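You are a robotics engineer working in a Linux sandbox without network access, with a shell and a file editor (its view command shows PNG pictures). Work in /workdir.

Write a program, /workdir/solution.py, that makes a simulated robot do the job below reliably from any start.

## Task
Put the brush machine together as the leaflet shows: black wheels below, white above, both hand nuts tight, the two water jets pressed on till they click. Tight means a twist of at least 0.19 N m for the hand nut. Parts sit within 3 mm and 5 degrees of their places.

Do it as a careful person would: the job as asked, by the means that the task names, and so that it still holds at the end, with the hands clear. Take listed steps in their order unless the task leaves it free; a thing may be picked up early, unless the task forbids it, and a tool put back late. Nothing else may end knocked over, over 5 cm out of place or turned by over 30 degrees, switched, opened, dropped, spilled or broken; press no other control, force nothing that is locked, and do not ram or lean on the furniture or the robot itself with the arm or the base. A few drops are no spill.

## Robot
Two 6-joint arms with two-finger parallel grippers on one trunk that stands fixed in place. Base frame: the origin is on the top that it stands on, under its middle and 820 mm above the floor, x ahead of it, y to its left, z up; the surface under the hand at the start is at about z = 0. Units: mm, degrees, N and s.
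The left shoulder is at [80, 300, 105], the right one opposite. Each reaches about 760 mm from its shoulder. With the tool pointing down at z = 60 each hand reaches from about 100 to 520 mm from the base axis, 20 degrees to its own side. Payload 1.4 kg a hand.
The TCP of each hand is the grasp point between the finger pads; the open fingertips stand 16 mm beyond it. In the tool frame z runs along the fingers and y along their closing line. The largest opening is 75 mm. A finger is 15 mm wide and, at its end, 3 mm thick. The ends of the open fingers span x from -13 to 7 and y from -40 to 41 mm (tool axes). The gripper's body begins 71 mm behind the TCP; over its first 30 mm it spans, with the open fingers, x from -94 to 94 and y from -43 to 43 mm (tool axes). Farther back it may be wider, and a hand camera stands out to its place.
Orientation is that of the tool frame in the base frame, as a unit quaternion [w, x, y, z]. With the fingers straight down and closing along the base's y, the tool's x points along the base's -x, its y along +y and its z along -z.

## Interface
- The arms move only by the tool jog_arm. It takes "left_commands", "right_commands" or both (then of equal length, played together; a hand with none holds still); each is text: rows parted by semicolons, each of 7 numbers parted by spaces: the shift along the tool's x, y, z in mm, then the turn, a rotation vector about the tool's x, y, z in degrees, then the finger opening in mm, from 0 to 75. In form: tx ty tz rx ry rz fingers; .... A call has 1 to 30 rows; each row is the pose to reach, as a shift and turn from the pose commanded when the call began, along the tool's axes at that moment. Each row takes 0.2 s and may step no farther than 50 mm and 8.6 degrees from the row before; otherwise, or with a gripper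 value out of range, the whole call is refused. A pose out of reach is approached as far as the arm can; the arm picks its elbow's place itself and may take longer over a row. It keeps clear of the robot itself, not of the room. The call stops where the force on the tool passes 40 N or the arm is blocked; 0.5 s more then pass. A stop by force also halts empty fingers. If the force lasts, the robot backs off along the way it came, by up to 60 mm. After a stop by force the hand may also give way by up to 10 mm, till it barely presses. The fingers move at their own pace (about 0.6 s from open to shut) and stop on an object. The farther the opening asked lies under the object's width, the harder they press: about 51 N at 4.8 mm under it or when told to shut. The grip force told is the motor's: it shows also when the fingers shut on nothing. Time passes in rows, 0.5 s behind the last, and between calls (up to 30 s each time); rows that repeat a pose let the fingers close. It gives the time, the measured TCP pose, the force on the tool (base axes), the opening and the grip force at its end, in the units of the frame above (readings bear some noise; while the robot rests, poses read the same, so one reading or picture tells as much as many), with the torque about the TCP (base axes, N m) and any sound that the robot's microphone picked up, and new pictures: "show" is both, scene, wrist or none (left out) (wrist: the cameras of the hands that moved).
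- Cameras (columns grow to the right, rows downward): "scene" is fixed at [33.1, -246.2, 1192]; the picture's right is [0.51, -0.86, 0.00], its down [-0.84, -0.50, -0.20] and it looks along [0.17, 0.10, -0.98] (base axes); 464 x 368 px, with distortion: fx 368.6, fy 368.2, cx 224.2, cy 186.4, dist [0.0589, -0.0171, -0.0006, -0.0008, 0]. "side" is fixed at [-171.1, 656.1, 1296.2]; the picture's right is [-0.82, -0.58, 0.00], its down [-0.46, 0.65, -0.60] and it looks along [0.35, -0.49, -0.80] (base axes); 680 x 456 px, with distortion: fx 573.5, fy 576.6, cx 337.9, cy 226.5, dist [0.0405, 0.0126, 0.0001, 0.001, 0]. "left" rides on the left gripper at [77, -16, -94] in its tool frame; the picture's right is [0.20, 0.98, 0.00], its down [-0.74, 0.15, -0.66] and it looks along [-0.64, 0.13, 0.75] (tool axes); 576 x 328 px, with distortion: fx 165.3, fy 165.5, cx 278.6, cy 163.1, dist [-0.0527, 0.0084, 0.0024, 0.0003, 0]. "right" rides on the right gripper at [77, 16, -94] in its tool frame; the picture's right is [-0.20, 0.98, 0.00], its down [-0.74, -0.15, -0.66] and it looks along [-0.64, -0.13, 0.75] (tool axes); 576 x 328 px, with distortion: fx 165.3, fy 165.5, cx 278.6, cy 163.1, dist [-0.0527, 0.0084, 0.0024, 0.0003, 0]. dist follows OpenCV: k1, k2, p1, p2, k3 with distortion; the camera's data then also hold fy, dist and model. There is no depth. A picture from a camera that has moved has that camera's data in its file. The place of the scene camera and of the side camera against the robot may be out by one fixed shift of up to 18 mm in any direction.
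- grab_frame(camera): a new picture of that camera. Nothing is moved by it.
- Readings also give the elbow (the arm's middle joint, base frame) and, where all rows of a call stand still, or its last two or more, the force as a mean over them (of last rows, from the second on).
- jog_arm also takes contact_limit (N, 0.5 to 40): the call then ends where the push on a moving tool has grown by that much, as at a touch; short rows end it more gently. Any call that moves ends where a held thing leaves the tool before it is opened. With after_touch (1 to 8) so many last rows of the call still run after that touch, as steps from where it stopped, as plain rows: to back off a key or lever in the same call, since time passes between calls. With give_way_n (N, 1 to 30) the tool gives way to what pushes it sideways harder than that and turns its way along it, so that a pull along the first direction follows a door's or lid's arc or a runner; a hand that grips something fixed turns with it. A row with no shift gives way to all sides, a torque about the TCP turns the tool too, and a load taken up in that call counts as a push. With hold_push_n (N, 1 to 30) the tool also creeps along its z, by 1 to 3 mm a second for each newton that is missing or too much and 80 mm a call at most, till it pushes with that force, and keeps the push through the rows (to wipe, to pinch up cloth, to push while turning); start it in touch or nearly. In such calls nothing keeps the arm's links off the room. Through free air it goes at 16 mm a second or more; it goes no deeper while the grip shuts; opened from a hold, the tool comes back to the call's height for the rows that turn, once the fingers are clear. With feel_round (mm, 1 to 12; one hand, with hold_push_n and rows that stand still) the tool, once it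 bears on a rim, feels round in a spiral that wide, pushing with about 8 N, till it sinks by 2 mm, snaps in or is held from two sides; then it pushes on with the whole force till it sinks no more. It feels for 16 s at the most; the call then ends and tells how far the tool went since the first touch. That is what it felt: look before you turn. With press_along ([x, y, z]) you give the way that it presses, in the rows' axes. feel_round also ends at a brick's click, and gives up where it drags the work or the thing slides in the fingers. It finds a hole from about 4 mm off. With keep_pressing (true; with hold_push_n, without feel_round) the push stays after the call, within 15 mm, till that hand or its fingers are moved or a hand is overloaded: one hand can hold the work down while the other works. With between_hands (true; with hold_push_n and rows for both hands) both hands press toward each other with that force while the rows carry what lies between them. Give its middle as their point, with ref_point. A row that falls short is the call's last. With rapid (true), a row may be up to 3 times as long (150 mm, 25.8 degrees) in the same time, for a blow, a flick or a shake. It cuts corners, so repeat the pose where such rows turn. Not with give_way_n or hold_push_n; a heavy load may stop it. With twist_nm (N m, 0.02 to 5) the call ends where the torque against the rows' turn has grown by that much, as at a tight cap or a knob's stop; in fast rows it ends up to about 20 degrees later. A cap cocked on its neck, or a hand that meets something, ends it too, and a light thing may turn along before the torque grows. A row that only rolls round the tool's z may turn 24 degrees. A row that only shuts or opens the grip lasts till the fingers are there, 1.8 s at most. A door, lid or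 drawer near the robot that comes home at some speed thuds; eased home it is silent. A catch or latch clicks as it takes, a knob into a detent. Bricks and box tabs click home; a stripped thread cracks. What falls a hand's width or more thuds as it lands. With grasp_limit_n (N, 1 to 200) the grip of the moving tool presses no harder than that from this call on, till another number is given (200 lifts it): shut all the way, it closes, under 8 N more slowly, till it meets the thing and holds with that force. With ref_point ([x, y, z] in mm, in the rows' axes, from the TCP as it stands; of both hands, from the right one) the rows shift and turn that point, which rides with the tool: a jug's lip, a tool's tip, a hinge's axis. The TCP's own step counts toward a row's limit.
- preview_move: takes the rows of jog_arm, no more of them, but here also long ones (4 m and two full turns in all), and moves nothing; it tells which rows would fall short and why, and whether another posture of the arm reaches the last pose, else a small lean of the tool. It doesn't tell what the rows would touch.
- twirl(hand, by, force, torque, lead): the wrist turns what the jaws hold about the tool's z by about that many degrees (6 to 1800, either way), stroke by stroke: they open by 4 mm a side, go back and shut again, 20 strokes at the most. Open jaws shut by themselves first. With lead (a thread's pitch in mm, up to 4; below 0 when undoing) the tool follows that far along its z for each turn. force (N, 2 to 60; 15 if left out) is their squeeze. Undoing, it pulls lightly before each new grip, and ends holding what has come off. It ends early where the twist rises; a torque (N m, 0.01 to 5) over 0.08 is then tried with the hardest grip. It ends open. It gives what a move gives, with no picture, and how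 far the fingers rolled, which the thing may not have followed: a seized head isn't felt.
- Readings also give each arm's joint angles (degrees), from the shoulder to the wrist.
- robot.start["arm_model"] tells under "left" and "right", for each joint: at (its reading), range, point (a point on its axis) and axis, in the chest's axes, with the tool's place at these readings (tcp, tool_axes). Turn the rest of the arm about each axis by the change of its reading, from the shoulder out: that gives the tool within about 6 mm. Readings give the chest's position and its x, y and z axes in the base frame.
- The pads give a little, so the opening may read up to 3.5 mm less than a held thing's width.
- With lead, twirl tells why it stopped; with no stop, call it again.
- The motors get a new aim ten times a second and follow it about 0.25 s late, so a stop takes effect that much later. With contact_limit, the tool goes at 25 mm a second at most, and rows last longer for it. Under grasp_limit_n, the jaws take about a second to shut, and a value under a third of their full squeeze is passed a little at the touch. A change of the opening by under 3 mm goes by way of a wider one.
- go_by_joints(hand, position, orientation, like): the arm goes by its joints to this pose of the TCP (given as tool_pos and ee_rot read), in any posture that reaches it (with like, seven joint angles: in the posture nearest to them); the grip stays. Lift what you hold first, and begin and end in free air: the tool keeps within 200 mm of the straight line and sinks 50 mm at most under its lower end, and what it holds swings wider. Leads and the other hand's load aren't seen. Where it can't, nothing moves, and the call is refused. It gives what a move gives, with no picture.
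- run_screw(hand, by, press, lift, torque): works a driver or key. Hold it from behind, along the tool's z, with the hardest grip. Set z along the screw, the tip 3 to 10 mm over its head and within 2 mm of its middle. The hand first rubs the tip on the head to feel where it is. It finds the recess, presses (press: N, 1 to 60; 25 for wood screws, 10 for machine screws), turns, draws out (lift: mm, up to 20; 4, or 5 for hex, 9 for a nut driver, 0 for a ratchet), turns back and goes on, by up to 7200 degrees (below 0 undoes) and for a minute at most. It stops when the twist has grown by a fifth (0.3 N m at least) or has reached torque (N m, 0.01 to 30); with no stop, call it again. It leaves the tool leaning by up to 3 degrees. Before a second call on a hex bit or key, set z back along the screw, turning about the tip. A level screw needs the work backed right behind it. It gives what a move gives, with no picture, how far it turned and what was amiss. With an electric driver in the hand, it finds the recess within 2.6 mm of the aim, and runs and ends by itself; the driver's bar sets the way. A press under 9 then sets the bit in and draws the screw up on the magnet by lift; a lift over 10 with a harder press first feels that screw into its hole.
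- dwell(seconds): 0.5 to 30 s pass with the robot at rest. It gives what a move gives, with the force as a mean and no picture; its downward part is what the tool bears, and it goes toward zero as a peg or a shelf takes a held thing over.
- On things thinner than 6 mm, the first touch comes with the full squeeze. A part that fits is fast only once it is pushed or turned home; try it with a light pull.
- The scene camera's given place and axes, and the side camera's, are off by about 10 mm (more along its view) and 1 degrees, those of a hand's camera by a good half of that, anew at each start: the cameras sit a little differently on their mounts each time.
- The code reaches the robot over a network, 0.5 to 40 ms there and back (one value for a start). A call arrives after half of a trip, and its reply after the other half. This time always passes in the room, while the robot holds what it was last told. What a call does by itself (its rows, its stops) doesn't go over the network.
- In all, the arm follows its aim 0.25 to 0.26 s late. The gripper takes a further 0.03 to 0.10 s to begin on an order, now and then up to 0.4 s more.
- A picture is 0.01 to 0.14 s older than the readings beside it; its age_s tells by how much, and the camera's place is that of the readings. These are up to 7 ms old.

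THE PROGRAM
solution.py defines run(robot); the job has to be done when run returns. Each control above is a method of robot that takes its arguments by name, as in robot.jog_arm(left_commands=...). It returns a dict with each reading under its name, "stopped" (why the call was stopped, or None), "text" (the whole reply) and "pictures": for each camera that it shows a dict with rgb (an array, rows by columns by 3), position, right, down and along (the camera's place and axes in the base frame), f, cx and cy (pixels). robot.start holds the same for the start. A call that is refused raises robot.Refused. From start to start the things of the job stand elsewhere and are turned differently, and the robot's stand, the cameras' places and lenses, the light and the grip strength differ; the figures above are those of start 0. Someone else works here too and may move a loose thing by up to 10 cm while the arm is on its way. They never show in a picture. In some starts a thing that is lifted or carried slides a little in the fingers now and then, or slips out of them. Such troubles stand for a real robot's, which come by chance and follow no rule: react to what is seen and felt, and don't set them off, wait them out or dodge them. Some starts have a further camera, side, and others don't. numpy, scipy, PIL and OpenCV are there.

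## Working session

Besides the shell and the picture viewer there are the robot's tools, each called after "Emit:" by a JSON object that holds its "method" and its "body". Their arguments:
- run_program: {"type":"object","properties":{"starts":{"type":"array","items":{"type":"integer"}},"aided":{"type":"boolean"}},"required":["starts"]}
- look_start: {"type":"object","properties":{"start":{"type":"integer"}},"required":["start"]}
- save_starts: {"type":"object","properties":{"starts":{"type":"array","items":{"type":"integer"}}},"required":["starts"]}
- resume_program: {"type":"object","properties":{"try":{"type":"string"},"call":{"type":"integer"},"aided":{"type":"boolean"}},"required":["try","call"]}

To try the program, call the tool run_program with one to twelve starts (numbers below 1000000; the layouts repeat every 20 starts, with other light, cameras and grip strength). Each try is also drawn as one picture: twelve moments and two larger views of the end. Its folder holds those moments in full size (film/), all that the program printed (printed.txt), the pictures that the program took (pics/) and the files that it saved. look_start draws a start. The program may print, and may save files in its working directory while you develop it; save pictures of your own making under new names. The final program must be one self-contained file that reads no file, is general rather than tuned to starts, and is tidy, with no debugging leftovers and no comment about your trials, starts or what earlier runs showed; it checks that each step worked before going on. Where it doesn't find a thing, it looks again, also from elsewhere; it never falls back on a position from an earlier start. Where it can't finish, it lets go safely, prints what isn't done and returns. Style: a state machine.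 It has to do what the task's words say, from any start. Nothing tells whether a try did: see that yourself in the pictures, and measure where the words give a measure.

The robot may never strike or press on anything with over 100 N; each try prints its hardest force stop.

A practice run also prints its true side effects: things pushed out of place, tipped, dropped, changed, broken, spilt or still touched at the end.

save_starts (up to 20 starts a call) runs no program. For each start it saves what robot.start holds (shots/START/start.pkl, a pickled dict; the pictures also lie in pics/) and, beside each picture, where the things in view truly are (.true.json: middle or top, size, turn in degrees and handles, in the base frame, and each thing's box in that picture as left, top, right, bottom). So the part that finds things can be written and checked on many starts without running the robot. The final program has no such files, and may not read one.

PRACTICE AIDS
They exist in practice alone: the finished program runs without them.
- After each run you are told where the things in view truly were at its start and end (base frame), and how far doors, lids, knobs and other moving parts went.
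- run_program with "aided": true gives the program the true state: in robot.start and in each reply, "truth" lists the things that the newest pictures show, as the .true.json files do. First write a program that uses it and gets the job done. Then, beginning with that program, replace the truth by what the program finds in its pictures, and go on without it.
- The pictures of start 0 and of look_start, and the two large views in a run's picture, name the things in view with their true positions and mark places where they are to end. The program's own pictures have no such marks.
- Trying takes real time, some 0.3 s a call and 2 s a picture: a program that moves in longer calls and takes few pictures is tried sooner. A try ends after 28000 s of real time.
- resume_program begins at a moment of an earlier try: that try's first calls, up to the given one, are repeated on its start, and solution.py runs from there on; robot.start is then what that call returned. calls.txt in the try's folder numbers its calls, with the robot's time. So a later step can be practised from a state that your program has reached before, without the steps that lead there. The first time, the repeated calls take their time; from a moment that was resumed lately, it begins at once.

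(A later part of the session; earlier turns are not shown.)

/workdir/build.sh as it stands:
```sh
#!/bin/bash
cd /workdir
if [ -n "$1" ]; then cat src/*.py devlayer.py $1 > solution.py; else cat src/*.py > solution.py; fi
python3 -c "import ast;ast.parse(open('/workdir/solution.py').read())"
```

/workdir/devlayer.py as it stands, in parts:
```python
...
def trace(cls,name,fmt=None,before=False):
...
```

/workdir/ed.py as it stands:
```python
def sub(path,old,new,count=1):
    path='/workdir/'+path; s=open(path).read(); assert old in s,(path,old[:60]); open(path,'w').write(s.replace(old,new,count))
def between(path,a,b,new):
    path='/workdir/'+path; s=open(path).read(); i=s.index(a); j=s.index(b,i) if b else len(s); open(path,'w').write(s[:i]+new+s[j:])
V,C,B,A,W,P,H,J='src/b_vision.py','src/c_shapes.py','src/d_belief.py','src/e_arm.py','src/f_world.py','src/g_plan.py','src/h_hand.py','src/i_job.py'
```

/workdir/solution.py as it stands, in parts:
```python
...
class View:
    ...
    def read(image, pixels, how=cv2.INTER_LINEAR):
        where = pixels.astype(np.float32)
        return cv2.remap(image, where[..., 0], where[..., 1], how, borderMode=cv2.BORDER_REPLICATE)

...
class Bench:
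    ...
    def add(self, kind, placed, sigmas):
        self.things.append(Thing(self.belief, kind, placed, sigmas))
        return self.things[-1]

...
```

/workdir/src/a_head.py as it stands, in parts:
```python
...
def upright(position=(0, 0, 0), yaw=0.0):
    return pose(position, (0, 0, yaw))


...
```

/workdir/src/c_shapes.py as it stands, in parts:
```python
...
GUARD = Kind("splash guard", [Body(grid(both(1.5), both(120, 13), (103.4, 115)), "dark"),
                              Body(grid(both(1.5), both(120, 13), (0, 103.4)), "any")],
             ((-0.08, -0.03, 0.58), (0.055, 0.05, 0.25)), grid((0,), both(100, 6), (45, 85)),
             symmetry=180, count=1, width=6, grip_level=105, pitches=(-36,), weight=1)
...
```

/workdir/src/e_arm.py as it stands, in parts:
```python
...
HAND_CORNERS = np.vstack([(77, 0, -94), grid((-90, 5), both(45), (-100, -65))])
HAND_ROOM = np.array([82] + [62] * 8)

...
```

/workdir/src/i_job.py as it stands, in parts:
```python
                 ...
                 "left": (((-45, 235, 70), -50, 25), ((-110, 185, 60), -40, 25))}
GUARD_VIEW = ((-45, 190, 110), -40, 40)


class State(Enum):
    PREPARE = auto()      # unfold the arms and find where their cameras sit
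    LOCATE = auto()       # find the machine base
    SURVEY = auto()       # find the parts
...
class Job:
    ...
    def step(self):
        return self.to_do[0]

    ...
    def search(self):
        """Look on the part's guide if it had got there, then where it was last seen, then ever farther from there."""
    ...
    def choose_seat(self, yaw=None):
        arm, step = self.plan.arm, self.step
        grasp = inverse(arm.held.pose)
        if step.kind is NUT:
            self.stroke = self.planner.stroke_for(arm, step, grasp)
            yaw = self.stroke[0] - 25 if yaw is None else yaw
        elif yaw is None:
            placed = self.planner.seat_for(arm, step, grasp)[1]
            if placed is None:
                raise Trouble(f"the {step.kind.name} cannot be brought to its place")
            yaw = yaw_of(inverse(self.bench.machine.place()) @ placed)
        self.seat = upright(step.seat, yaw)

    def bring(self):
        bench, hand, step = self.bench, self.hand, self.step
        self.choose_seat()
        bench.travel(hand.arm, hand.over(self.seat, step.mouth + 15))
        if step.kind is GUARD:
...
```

View /workdir/tmp/v.png

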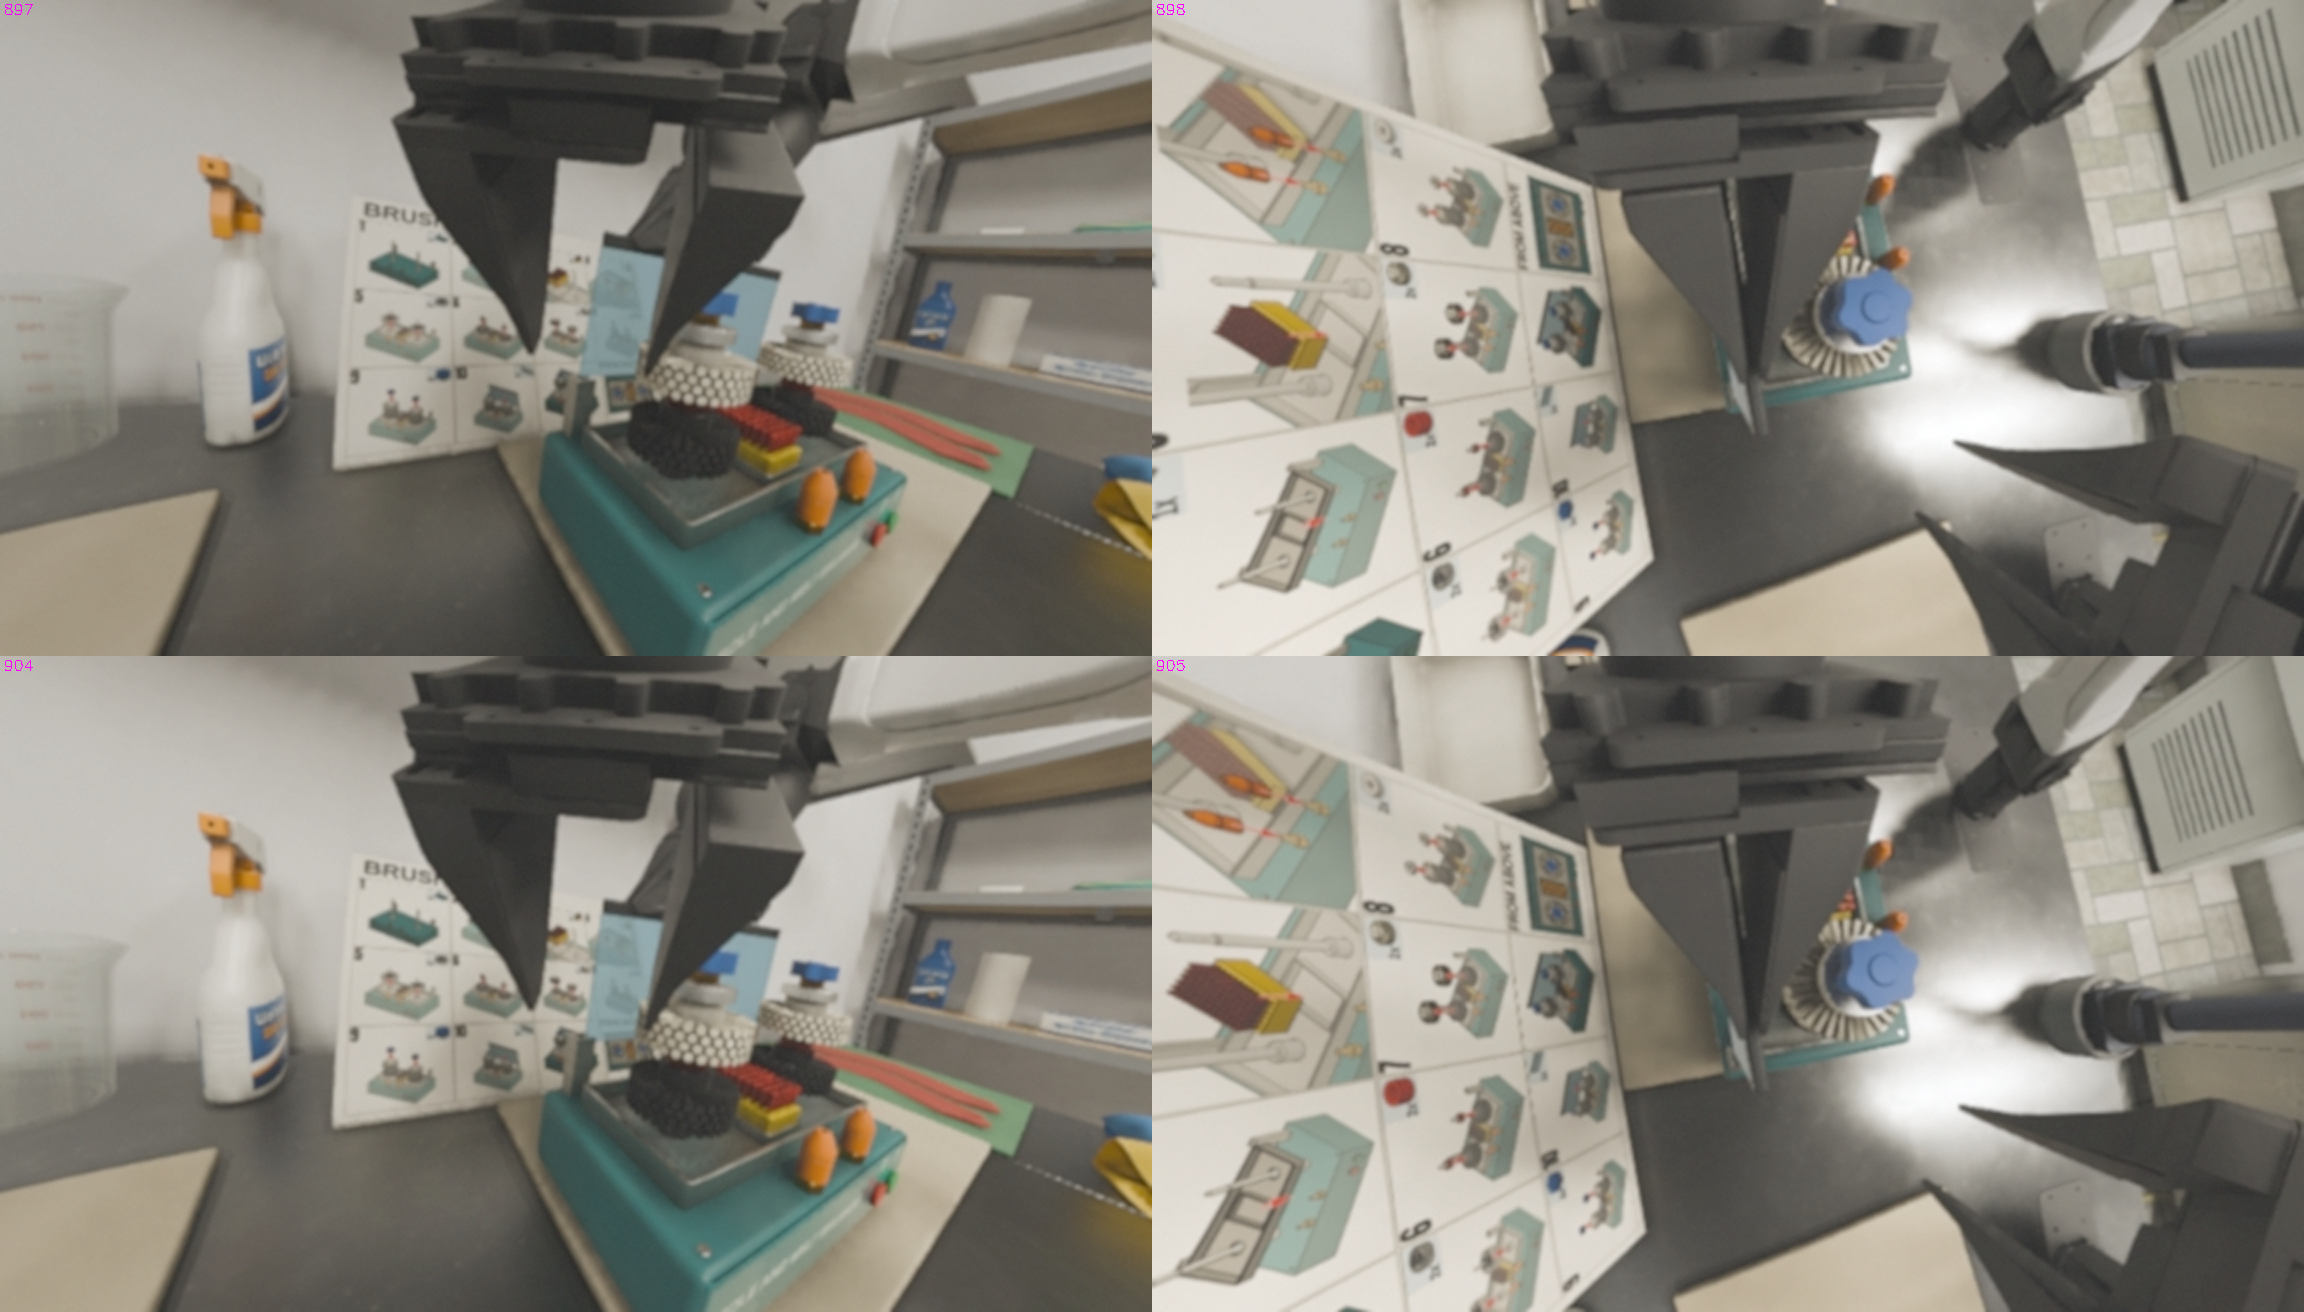

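```bash
cd /workdir && cat > tmp/p3.py <<'EOF'
import sys; sys.path.insert(0,'/workdir')
from ed import *
sub(A,'HAND_ROOM = np.array([82] + [62] * 8)','HAND_ROOM = np.array([100] + [62] * 8)')
sub(J,'''GUARD_VIEW = ((-45, 190, 110), -40, 40)
''','''GUARD_VIEW = ((-45, 190, 110), -40, 40)

# The guard's free end swings farther onto its post once it catches there. So the guard is aimed
# some mm toward its held end and turned by some degrees, differently at each attempt.
GUARD_AIMS = ((1, 0), (2, 0), (1, 0.4), (1, -0.4), (0, 0))
''')
sub(J,'''        self.seat = upright(step.seat, yaw)

    def bring''','''        self.seat = upright(step.seat, yaw)
        if step.kind is GUARD:
            along, turn = GUARD_AIMS[self.troubles % len(GUARD_AIMS)]
            self.seat = self.seat @ upright((0, along * np.sign(grasp[1, 3]), 0), turn)

    def bring''')
EOF
python3 tmp/p3.py
cat > tw.py <<'EOF'
import glob,re,sys,numpy as np
for f in sorted(glob.glob('runs/%s*/trace.txt'%sys.argv[1])):
    cur=[];out=[]
    for l in open(f):
        m=re.search(r' swing (\S+)>(\S+) at (\S+) h (\S+) tw (\S+)',l)
        if m: cur.append([float(x) for x in m.groups()])
        elif '> verify' in l and cur:
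            c=np.array(cur); free=c[(abs(c[:,0]-c[:,1])>30)][:-1,4]
            out.append('n%d free med %.2f max %.2f last %s'%(len(free),np.median(free),free.max(),c[-3:,4])); cur=[]
    print(f[5:-10],' | '.join(out))
EOF
python3 tw.py 012; grep -il crack runs/*/trace.txt
```

```text
012_start60 n18 free med 0.11 max 0.13 last [0.47 0.38 0.95] | n20 free med 0.11 max 0.15 last [0.42 0.44 0.88]
012_start63 n20 free med 0.12 max 0.15 last [0.43 0.43 1.01] | n24 free med 0.11 max 0.17 last [-0.07  0.13  0.62]
012_start64 n18 free med 0.11 max 0.15 last [0.45 0.43 0.97] | n18 free med 0.11 max 0.18 last [0.3  0.29 0.6 ]
012_start65 n23 free med 0.09 max 0.12 last [-0.12  0.25  0.63] | n23 free med 0.08 max 0.14 last [0.39 0.41 0.88]
012_start68 n18 free med 0.10 max 0.16 last [0.51 0.38 1.03] | n23 free med 0.10 max 0.14 last [0.04 0.42 0.91]
012_start69 n23 free med 0.12 max 0.16 last [0.45 0.41 1.04] | n18 free med 0.11 max 0.23 last [0.25 0.41 0.87]
012_start70 
012_start74 n18 free med 0.10 max 0.14 last [0.28 0.33 0.92] | n23 free med 0.10 max 0.13 last [0.35 0.43 0.64]
012_start81 n19 free med 0.08 max 0.12 last [0.42 0.44 0.88] | n20 free med 0.09 max 0.12 last [0.47 0.26 1.15]
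012_start82 n24 free med 0.11 max 0.50 last [-0.08  0.21  0.65] | n23 free med 0.10 max 0.16 last [0.4  0.4  0.78]
012_start94 n18 free med 0.10 max 0.12 last [0.12 0.48 0.71] | n24 free med 0.11 max 0.15 last [0.11 0.43 1.01]
```

```bash
cd /workdir && cat mc.py; ls tmp/snap*
```

```text
"""mc.py seed trials [kinds]: one step with a displaced part, on the kinematic stand-in."""
import sys, time, pickle, glob, io, contextlib, numpy as np
from tools import load, truth
from snap import source
G=source(); globals().update({k:v for k,v in G.items() if not k.startswith('__')})
np.set_printoptions(precision=0,suppress=True,linewidth=200)
NAMES={'brush machine base':MACHINE,'splash pan':PAN,'sole brush':SOLE,'splash guard':GUARD,'black brush wheel':BLACK_WHEEL,'white brush wheel':WHITE_WHEEL,'spacer ring':SPACER,'clamp disc':DISC,'hand nut':NUT,'water jet':JET}
JOB=[]
src=open('fake.py').read(); exec(src[src.index('class Fake'):src.index('n=int(sys.argv[1])')])
Bench.look=lambda b,arm,lead=None,view=None:(None,{t:1 for t in b.things})
Hand.screw=lambda h,*a:(h.let_go(),h.bench.things[-1])
pk=Hand.grip; ROOM=[]
def pick(h,part,g):
    R.width=part.kind.width-1; ROOM.append(h.bench.clearance(apply(part.place()@g,h.bench.bulk(h.arm,part.kind.opening)),[part])); return pk(h,part,g)
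Hand.grip=pick
def screw(j): j.fastened=True; return Job.release(j)
Job.screw=screw
ERR=[pickle.load(open(f,'rb'))['arms'] for f in sorted(glob.glob('tmp/snap_*.pkl'))]
def trial(seed,kinds):
    global R
    rng=np.random.default_rng(seed); n=int(rng.choice([0,1,2,3,4,5,7,8,9,10,11,12,13,14,15,17,18,19])); R=Fake(n); JOB.clear(); J=Job(R); JOB.append(J); b=J.bench
    E=ERR[rng.integers(len(ERR))]
    for a in (b.left,b.right):
        a.errors=E[a.side]['errors'].copy(); q=a.angles_for(a.rest_pose); R.q[a.side]=q; R.put(a.side,a.chain.forward(q)); R.cmd[a.side]=a.chain.forward(q); a.take_reading(R.last); a.aim=a.angles; a.commanded=a.chain.forward(a.aim)
    T=truth(n); pan=[x for x in T if x['name']=='splash pan'][0]; frame=upright((*pan['centre'][:2],0),pan['yaw']+90)
    for x in sorted(T,key=lambda x:NAMES[x['name']] is not MACHINE):
        k=NAMES[x['name']]; t=b.add(k,upright((*x['centre'][:2],82 if k is MACHINE else 12),x['yaw']+90),[.3]*6)
        if k is MACHINE: b.machine=t
    steps=leaflet(); i=int(rng.choice([i for i,s in enumerate(steps) if s.kind is not GUARD and (not kinds or s.kind.name.split()[0] in kinds)]))
    for s in steps[:i]:
        c=[t for t in b.of_kind(s.kind) if not t.parent]; t=c[rng.integers(len(c))]; t.restart(upright(s.seat),[.3]*6,b.machine); J.mounted[s]=t
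    s=steps[i]; c=[t for t in b.of_kind(s.kind) if not t.parent]; t=c[rng.integers(len(c))]
    J.to_do=[s]+([steps[i+1]] if len(c)==2 else []); J.located=True
    home=t.pose
    for _ in range(500):
        an=rng.uniform(0,2*np.pi); d=rng.uniform(30,100); p=nudged(home,(d*np.cos(an),d*np.sin(an),0,0,0,rng.uniform(-15,15)*(2 if s.kind.symmetry!=180 else .5)))
        P=apply(p,s.kind.points); Q=apply(inverse(frame),P)
        on=(P[:,0].min()>200 and P[:,0].max()<545 and P[:,1].min()>-620) if home[1,3]<0 else (Q[:,0].min()>-250 and Q[:,0].max()<85 and Q[:,1].min()>-190 and Q[:,1].max()<150)
        if on and b.clearance(P,[t])>4: t.pose=p; break
    start=t.pose[:3,3].copy(); gapto=b.clearance(apply(t.pose,s.kind.points),[t]); ROOM.clear()
    Job.inspect=lambda j:State.FINISH
    out=io.StringIO(); t0=time.process_time(); state=State.CHOOSE; plans=[]
    with contextlib.redirect_stdout(out):
        while state is not State.DONE:
            try:
                if state is State.SEARCH: print('GAVE UP'); break
                if state is State.PICK: plans.append('%s%s%.0f'%(J.plan.arm.side[0],'' if J.plan.direct else '*',180-tilt_of(J.plan.grasp)))
                state=getattr(J,state.name.lower())()
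            except Trouble as x: state=J.after(state,x)
    txt=out.getvalue().replace('The brush machine is together.\n','').strip().replace('\n',' / ')
    bad=bool(txt) or min(ROOM,default=0)<1.5
    print('BAD' if bad else 'ok ',seed,n,s.kind.name,start,'gap %.0f'%gapto,' '.join(plans),'room %.1f'%min(ROOM,default=99),'%.0fs'%(time.process_time()-t0),txt[:200],flush=True)
if __name__=='__main__':
    for seed in range(int(sys.argv[1]),int(sys.argv[1])+int(sys.argv[2])): trial(seed,sys.argv[3:])
tmp/snap_011_start45_120.pkl
tmp/snap_011_start48_848.pkl
tmp/snap_011_start54_296.pkl
tmp/snap_011_start54_298.pkl
tmp/snap_011_start61_870.pkl
tmp/snap_011_start62_927.pkl
```

```bash
cd /workdir && export OMP_NUM_THREADS=1; (timeout 520 python3 mc.py 5000 400 > tmp/m1.txt 2>&1 &) ; timeout 520 python3 mc.py 6000 400 black spacer water hand > tmp/m2.txt 2>&1; sleep 3; cat tmp/m1.txt tmp/m2.txt | cut -c1-3 | sort | uniq -c; grep -v '^ok' tmp/m1.txt tmp/m2.txt | cut -c1-260
```

```text
      4 BAD
    138 ok 
tmp/m1.txt:BAD 5027 12 sole brush [ 459. -342.   12.] gap 14 r*6 r25 room 1.4 8s 
tmp/m1.txt:BAD 5033 19 sole brush [ 462. -333.   12.] gap 4 r*14 r25 room -1.0 12s 
tmp/m1.txt:BAD 5051 2 sole brush [ 449. -344.   12.] gap 16 r*18 r25 room 0.4 6s 
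tmp/m1.txt:BAD 5074 0 sole brush [ 463. -356.   12.] gap 14 r38 room 1.1 3s 
```

```bash
cd /workdir && ./build.sh && python3 -c "import pyflakes" ; python3 -c "import pycodestyle"; awk '{ if (length($0)>125) print NR, length($0) }' solution.py | tr '\n' ';'; echo; grep -n -B3 '^# ----' solution.py | grep -v '# ' | head -60; python3 - <<'EOF'
import ast,re,collections
s=open('/workdir/solution.py').read(); t=ast.parse(s)
names=collections.Counter(re.findall(r'[A-Za-z_]\w*',s))
defs=set()
for n in ast.walk(t):
    if isinstance(n,(ast.FunctionDef,ast.ClassDef)): defs.add(n.name)
    if isinstance(n,ast.Name) and isinstance(n.ctx,ast.Store): defs.add(n.id)
    if isinstance(n,ast.Attribute) and isinstance(n.ctx,ast.Store): defs.add(n.attr)
    if isinstance(n,ast.alias): defs.add(n.name)
print([d for d in defs if names[d]<2])
EOF
```

```text
1223 126;1256 132;1269 130;1270 128;1394 126;1469 128;1485 130;1559 128;1633 127;1639 127;1674 132;1784 128;1917 134;1936 135;1962 130;
10-from scipy.spatial import ConvexHull
11-from scipy.spatial.transform import Rotation
12-
--
115-    return np.arange(-int(half / step), int(half / step) + 1) * float(step)
116-
117-
--
459-        scores[np.linalg.norm(tinted[:, :2] - best[:2], axis=1) < 15] = 0
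460-
461-
--
605-PARTS = (PAN, SOLE, JET, BLACK_WHEEL, SPACER, WHITE_WHEEL, DISC, NUT, GUARD)
606-
607-
--
691-        self.belief.carry(self.slot, 0, spread(*sigmas))
692-
693-
--
980-                                                      orientation=[w, x, y, z], like=like.tolist()))
981-
982-
--
1271-        if tool is not None:
1272-            self.travel(arm, tool)
1273-        return self.look(arm, lead)
--
1411-        return plan
1412-
1413-
--
1664-            if self.twist() > TIGHT:
1665-                return True
1666-        return False
['verify', 'numpy', 'pick', 'inspect', 'recover', 'locate', 'release', 'choose', 'prepare', 'survey', 'search', 'bring']Traceback (most recent call last):
  File "<string>", line 1, in <module>
    import pyflakes
ModuleNotFoundError: No module named 'pyflakes'
Traceback (most recent call last):
  File "<string>", line 1, in <module>
    import pycodestyle
ModuleNotFoundError: No module named 'pycodestyle'
```

```bash
cd /workdir && for f in src/*.py; do awk -v f=$f '{ if (length($0)>120) print f":"NR": "$0 }' $f; done
```

```text
src/c_shapes.py:84:             for points, contrast, weight in ((tip + kink, "dark", 2), (kink + root, "dark", 1), (root + carriage, None, 1))]
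src/c_shapes.py:90: HEEL, TOE = np.array([6.0, 0, 16]), np.array([-11.0, 0, 16])     # the fingertip's corners; the heel is on the camera's side
src/c_shapes.py:127: JET = Kind("water jet", [Body(lathe((8.3, 0), (8.7, 18.7)), "orange", 1.5), Body(lathe((8.7, 18.7), (3.9, 30)), "orange")],
src/c_shapes.py:132: WHITE_WHEEL = Kind("white wheel", wheel_shape("any", "light"), ((0.01, 0.015, 0.85), (0.035, 0.035, 0.25)), WHEEL_PROBES,
src/c_shapes.py:134: SPACER = Kind("spacer ring", [Body(lathe((12.9, 0.7), (12.9, 13.3)), "red", 1.5, 0.7), line(ring(7.8, 14), "dark", 0.5)],
src/e_arm.py:8: AHEAD = np.array([0, 25, 76, 79, 90, 0])                  # joint angles with the tool pointing down in front of the shoulder
src/e_arm.py:87:         return angles + np.linalg.solve(slope.T @ slope + np.eye(6), slope.T @ (gap(tool, self.forward(angles)) * weights))
src/e_arm.py:119:         """The covariance of the errors. The joint offsets turn the hand, but hardly shift it in front of the shoulder."""
src/e_arm.py:151:         centres = np.vstack([points[0], (points[1:3] + points[2:4]) / 2, points[4], points[4], points[5] + 45 * tool[:3, 2]])
src/f_world.py:80:             support.update({thing: share for thing, share, count in zip(things, result.support, result.counts) if count > 8})
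src/f_world.py:128:         fingers = [Thing(self.belief, Kind("finger", FINGERS[side], None, None), pose(), [0.1] * 6, arm) for side in FINGERS]
src/f_world.py:162:         spots = spots[(depth > 30) & (depth < max(300, 2.5 * kind.reach)) & view.holds(view.pixels(apply(back, spots)), -20)]
src/f_world.py:195:         """Look for the machine base anywhere in the arm's picture. It may seem too high or low to an arm not yet known."""
src/f_world.py:241:         for lean, more in sorted(grid(range(0, 41, 8), (0, 30, 60, 100, -35, -70)), key=lambda way: way[0] + abs(way[1]) / 2):
src/f_world.py:274:                 if all(self.room(bulk, tool) > min(margin, *(room - 3 + widening * norm(tool[:3, 3] - spot) for spot, room in ends))
src/f_world.py:285:         """Look from there, with the hand as much higher as the things ask and leaning as much more as its reach does."""
src/f_world.py:287:         tools = (leaning(np.add(position, (0, 0, rise)), yaw, more) for rise in range(0, 160, 20) for more in range(pitch, 65, 5))
src/f_world.py:288:         tool = next((tool for tool in tools if self.room(bulk, tool) > 15 and arm.chain.leeway(arm.angles_for(tool)) > 2), None)
src/g_plan.py:63:         cost, tool = self.best_of(arm, [placed @ grasp for grasp in grasps], hand[hand[:, 2] < -20] if part.parent else hand,
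src/g_plan.py:121:         for part, arm, pitch, along in itertools.product(parts, (self.bench.left, self.bench.right), range(2, 47, 4), alongs):
src/g_plan.py:129:         """Which of the parts to take for the step, and how. A stopover is made less readily the more there have been."""
src/h_hand.py:56:         tools = [nudged(placed, lifting(kind, height, share)) @ grasp for share in np.linspace(0, 1, 7 if kind is GUARD else 1)]
src/h_hand.py:72:         self.arm.follow(self.arm.way(self.raised(placed, height) for height in np.arange(8, 50 if part.kind is GUARD else 35, 8)))
src/h_hand.py:146:         circle = (shifted(centre, size * np.cos(angle), size * np.sin(angle)) for size, angle in zip(sizes, 6 * np.pi * shares))
src/h_hand.py:186:         """Press a jet on till it clicks: straight down at first, then circling, each time afresh from a little higher."""
src/h_hand.py:210:         self.arm.follow(self.arm.way(self.bench.machine.place() @ upright(centre, yaw) @ grasp for yaw in yaws), **options)
src/h_hand.py:220:         nut.restart(upright(np.add(step.seat, (0, 0, self.height(pose(step.seat)))), yaw), resting(NUT, 0.3, 1), bench.machine)
src/h_hand.py:226:             self.swing(nut, grasp, yaw, min(last, yaw - 1), 7 if heights[-1] > 2 else 3.5, 0.5, push=3.5, twist_nm=0.7 * TIGHT)
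src/i_job.py:8: MACHINE_VIEWS = {"right": (((-95, 0, 170), 10, 22), ((-115, 0, 80), 10, 25), ((-105, 95, 120), 35, 25), ((-40, -140, 170), 30, 28)),
src/i_job.py:118:         views = {bench.left: ((280, 300, 0), (400, 300, 0)), bench.right: ((290, -450, -10), (360, -470, 25), (370, -440, -45))}
src/i_job.py:251:         if part.kind.aside(miss) > 6 or abs(miss[2]) > 4 or tilt_of(part.pose) > 5 or (part.kind in (JET, NUT) and not self.fastened):
src/i_job.py:270:             return State.BRING if again and self.plan.direct and self.located and self.troubles < TROUBLES_PER_STEP else State.SET_DOWN
src/i_job.py:296:         print("Not done: " + ", ".join(step.kind.name for step in self.to_do) if self.to_do else "The brush machine is together.")
```

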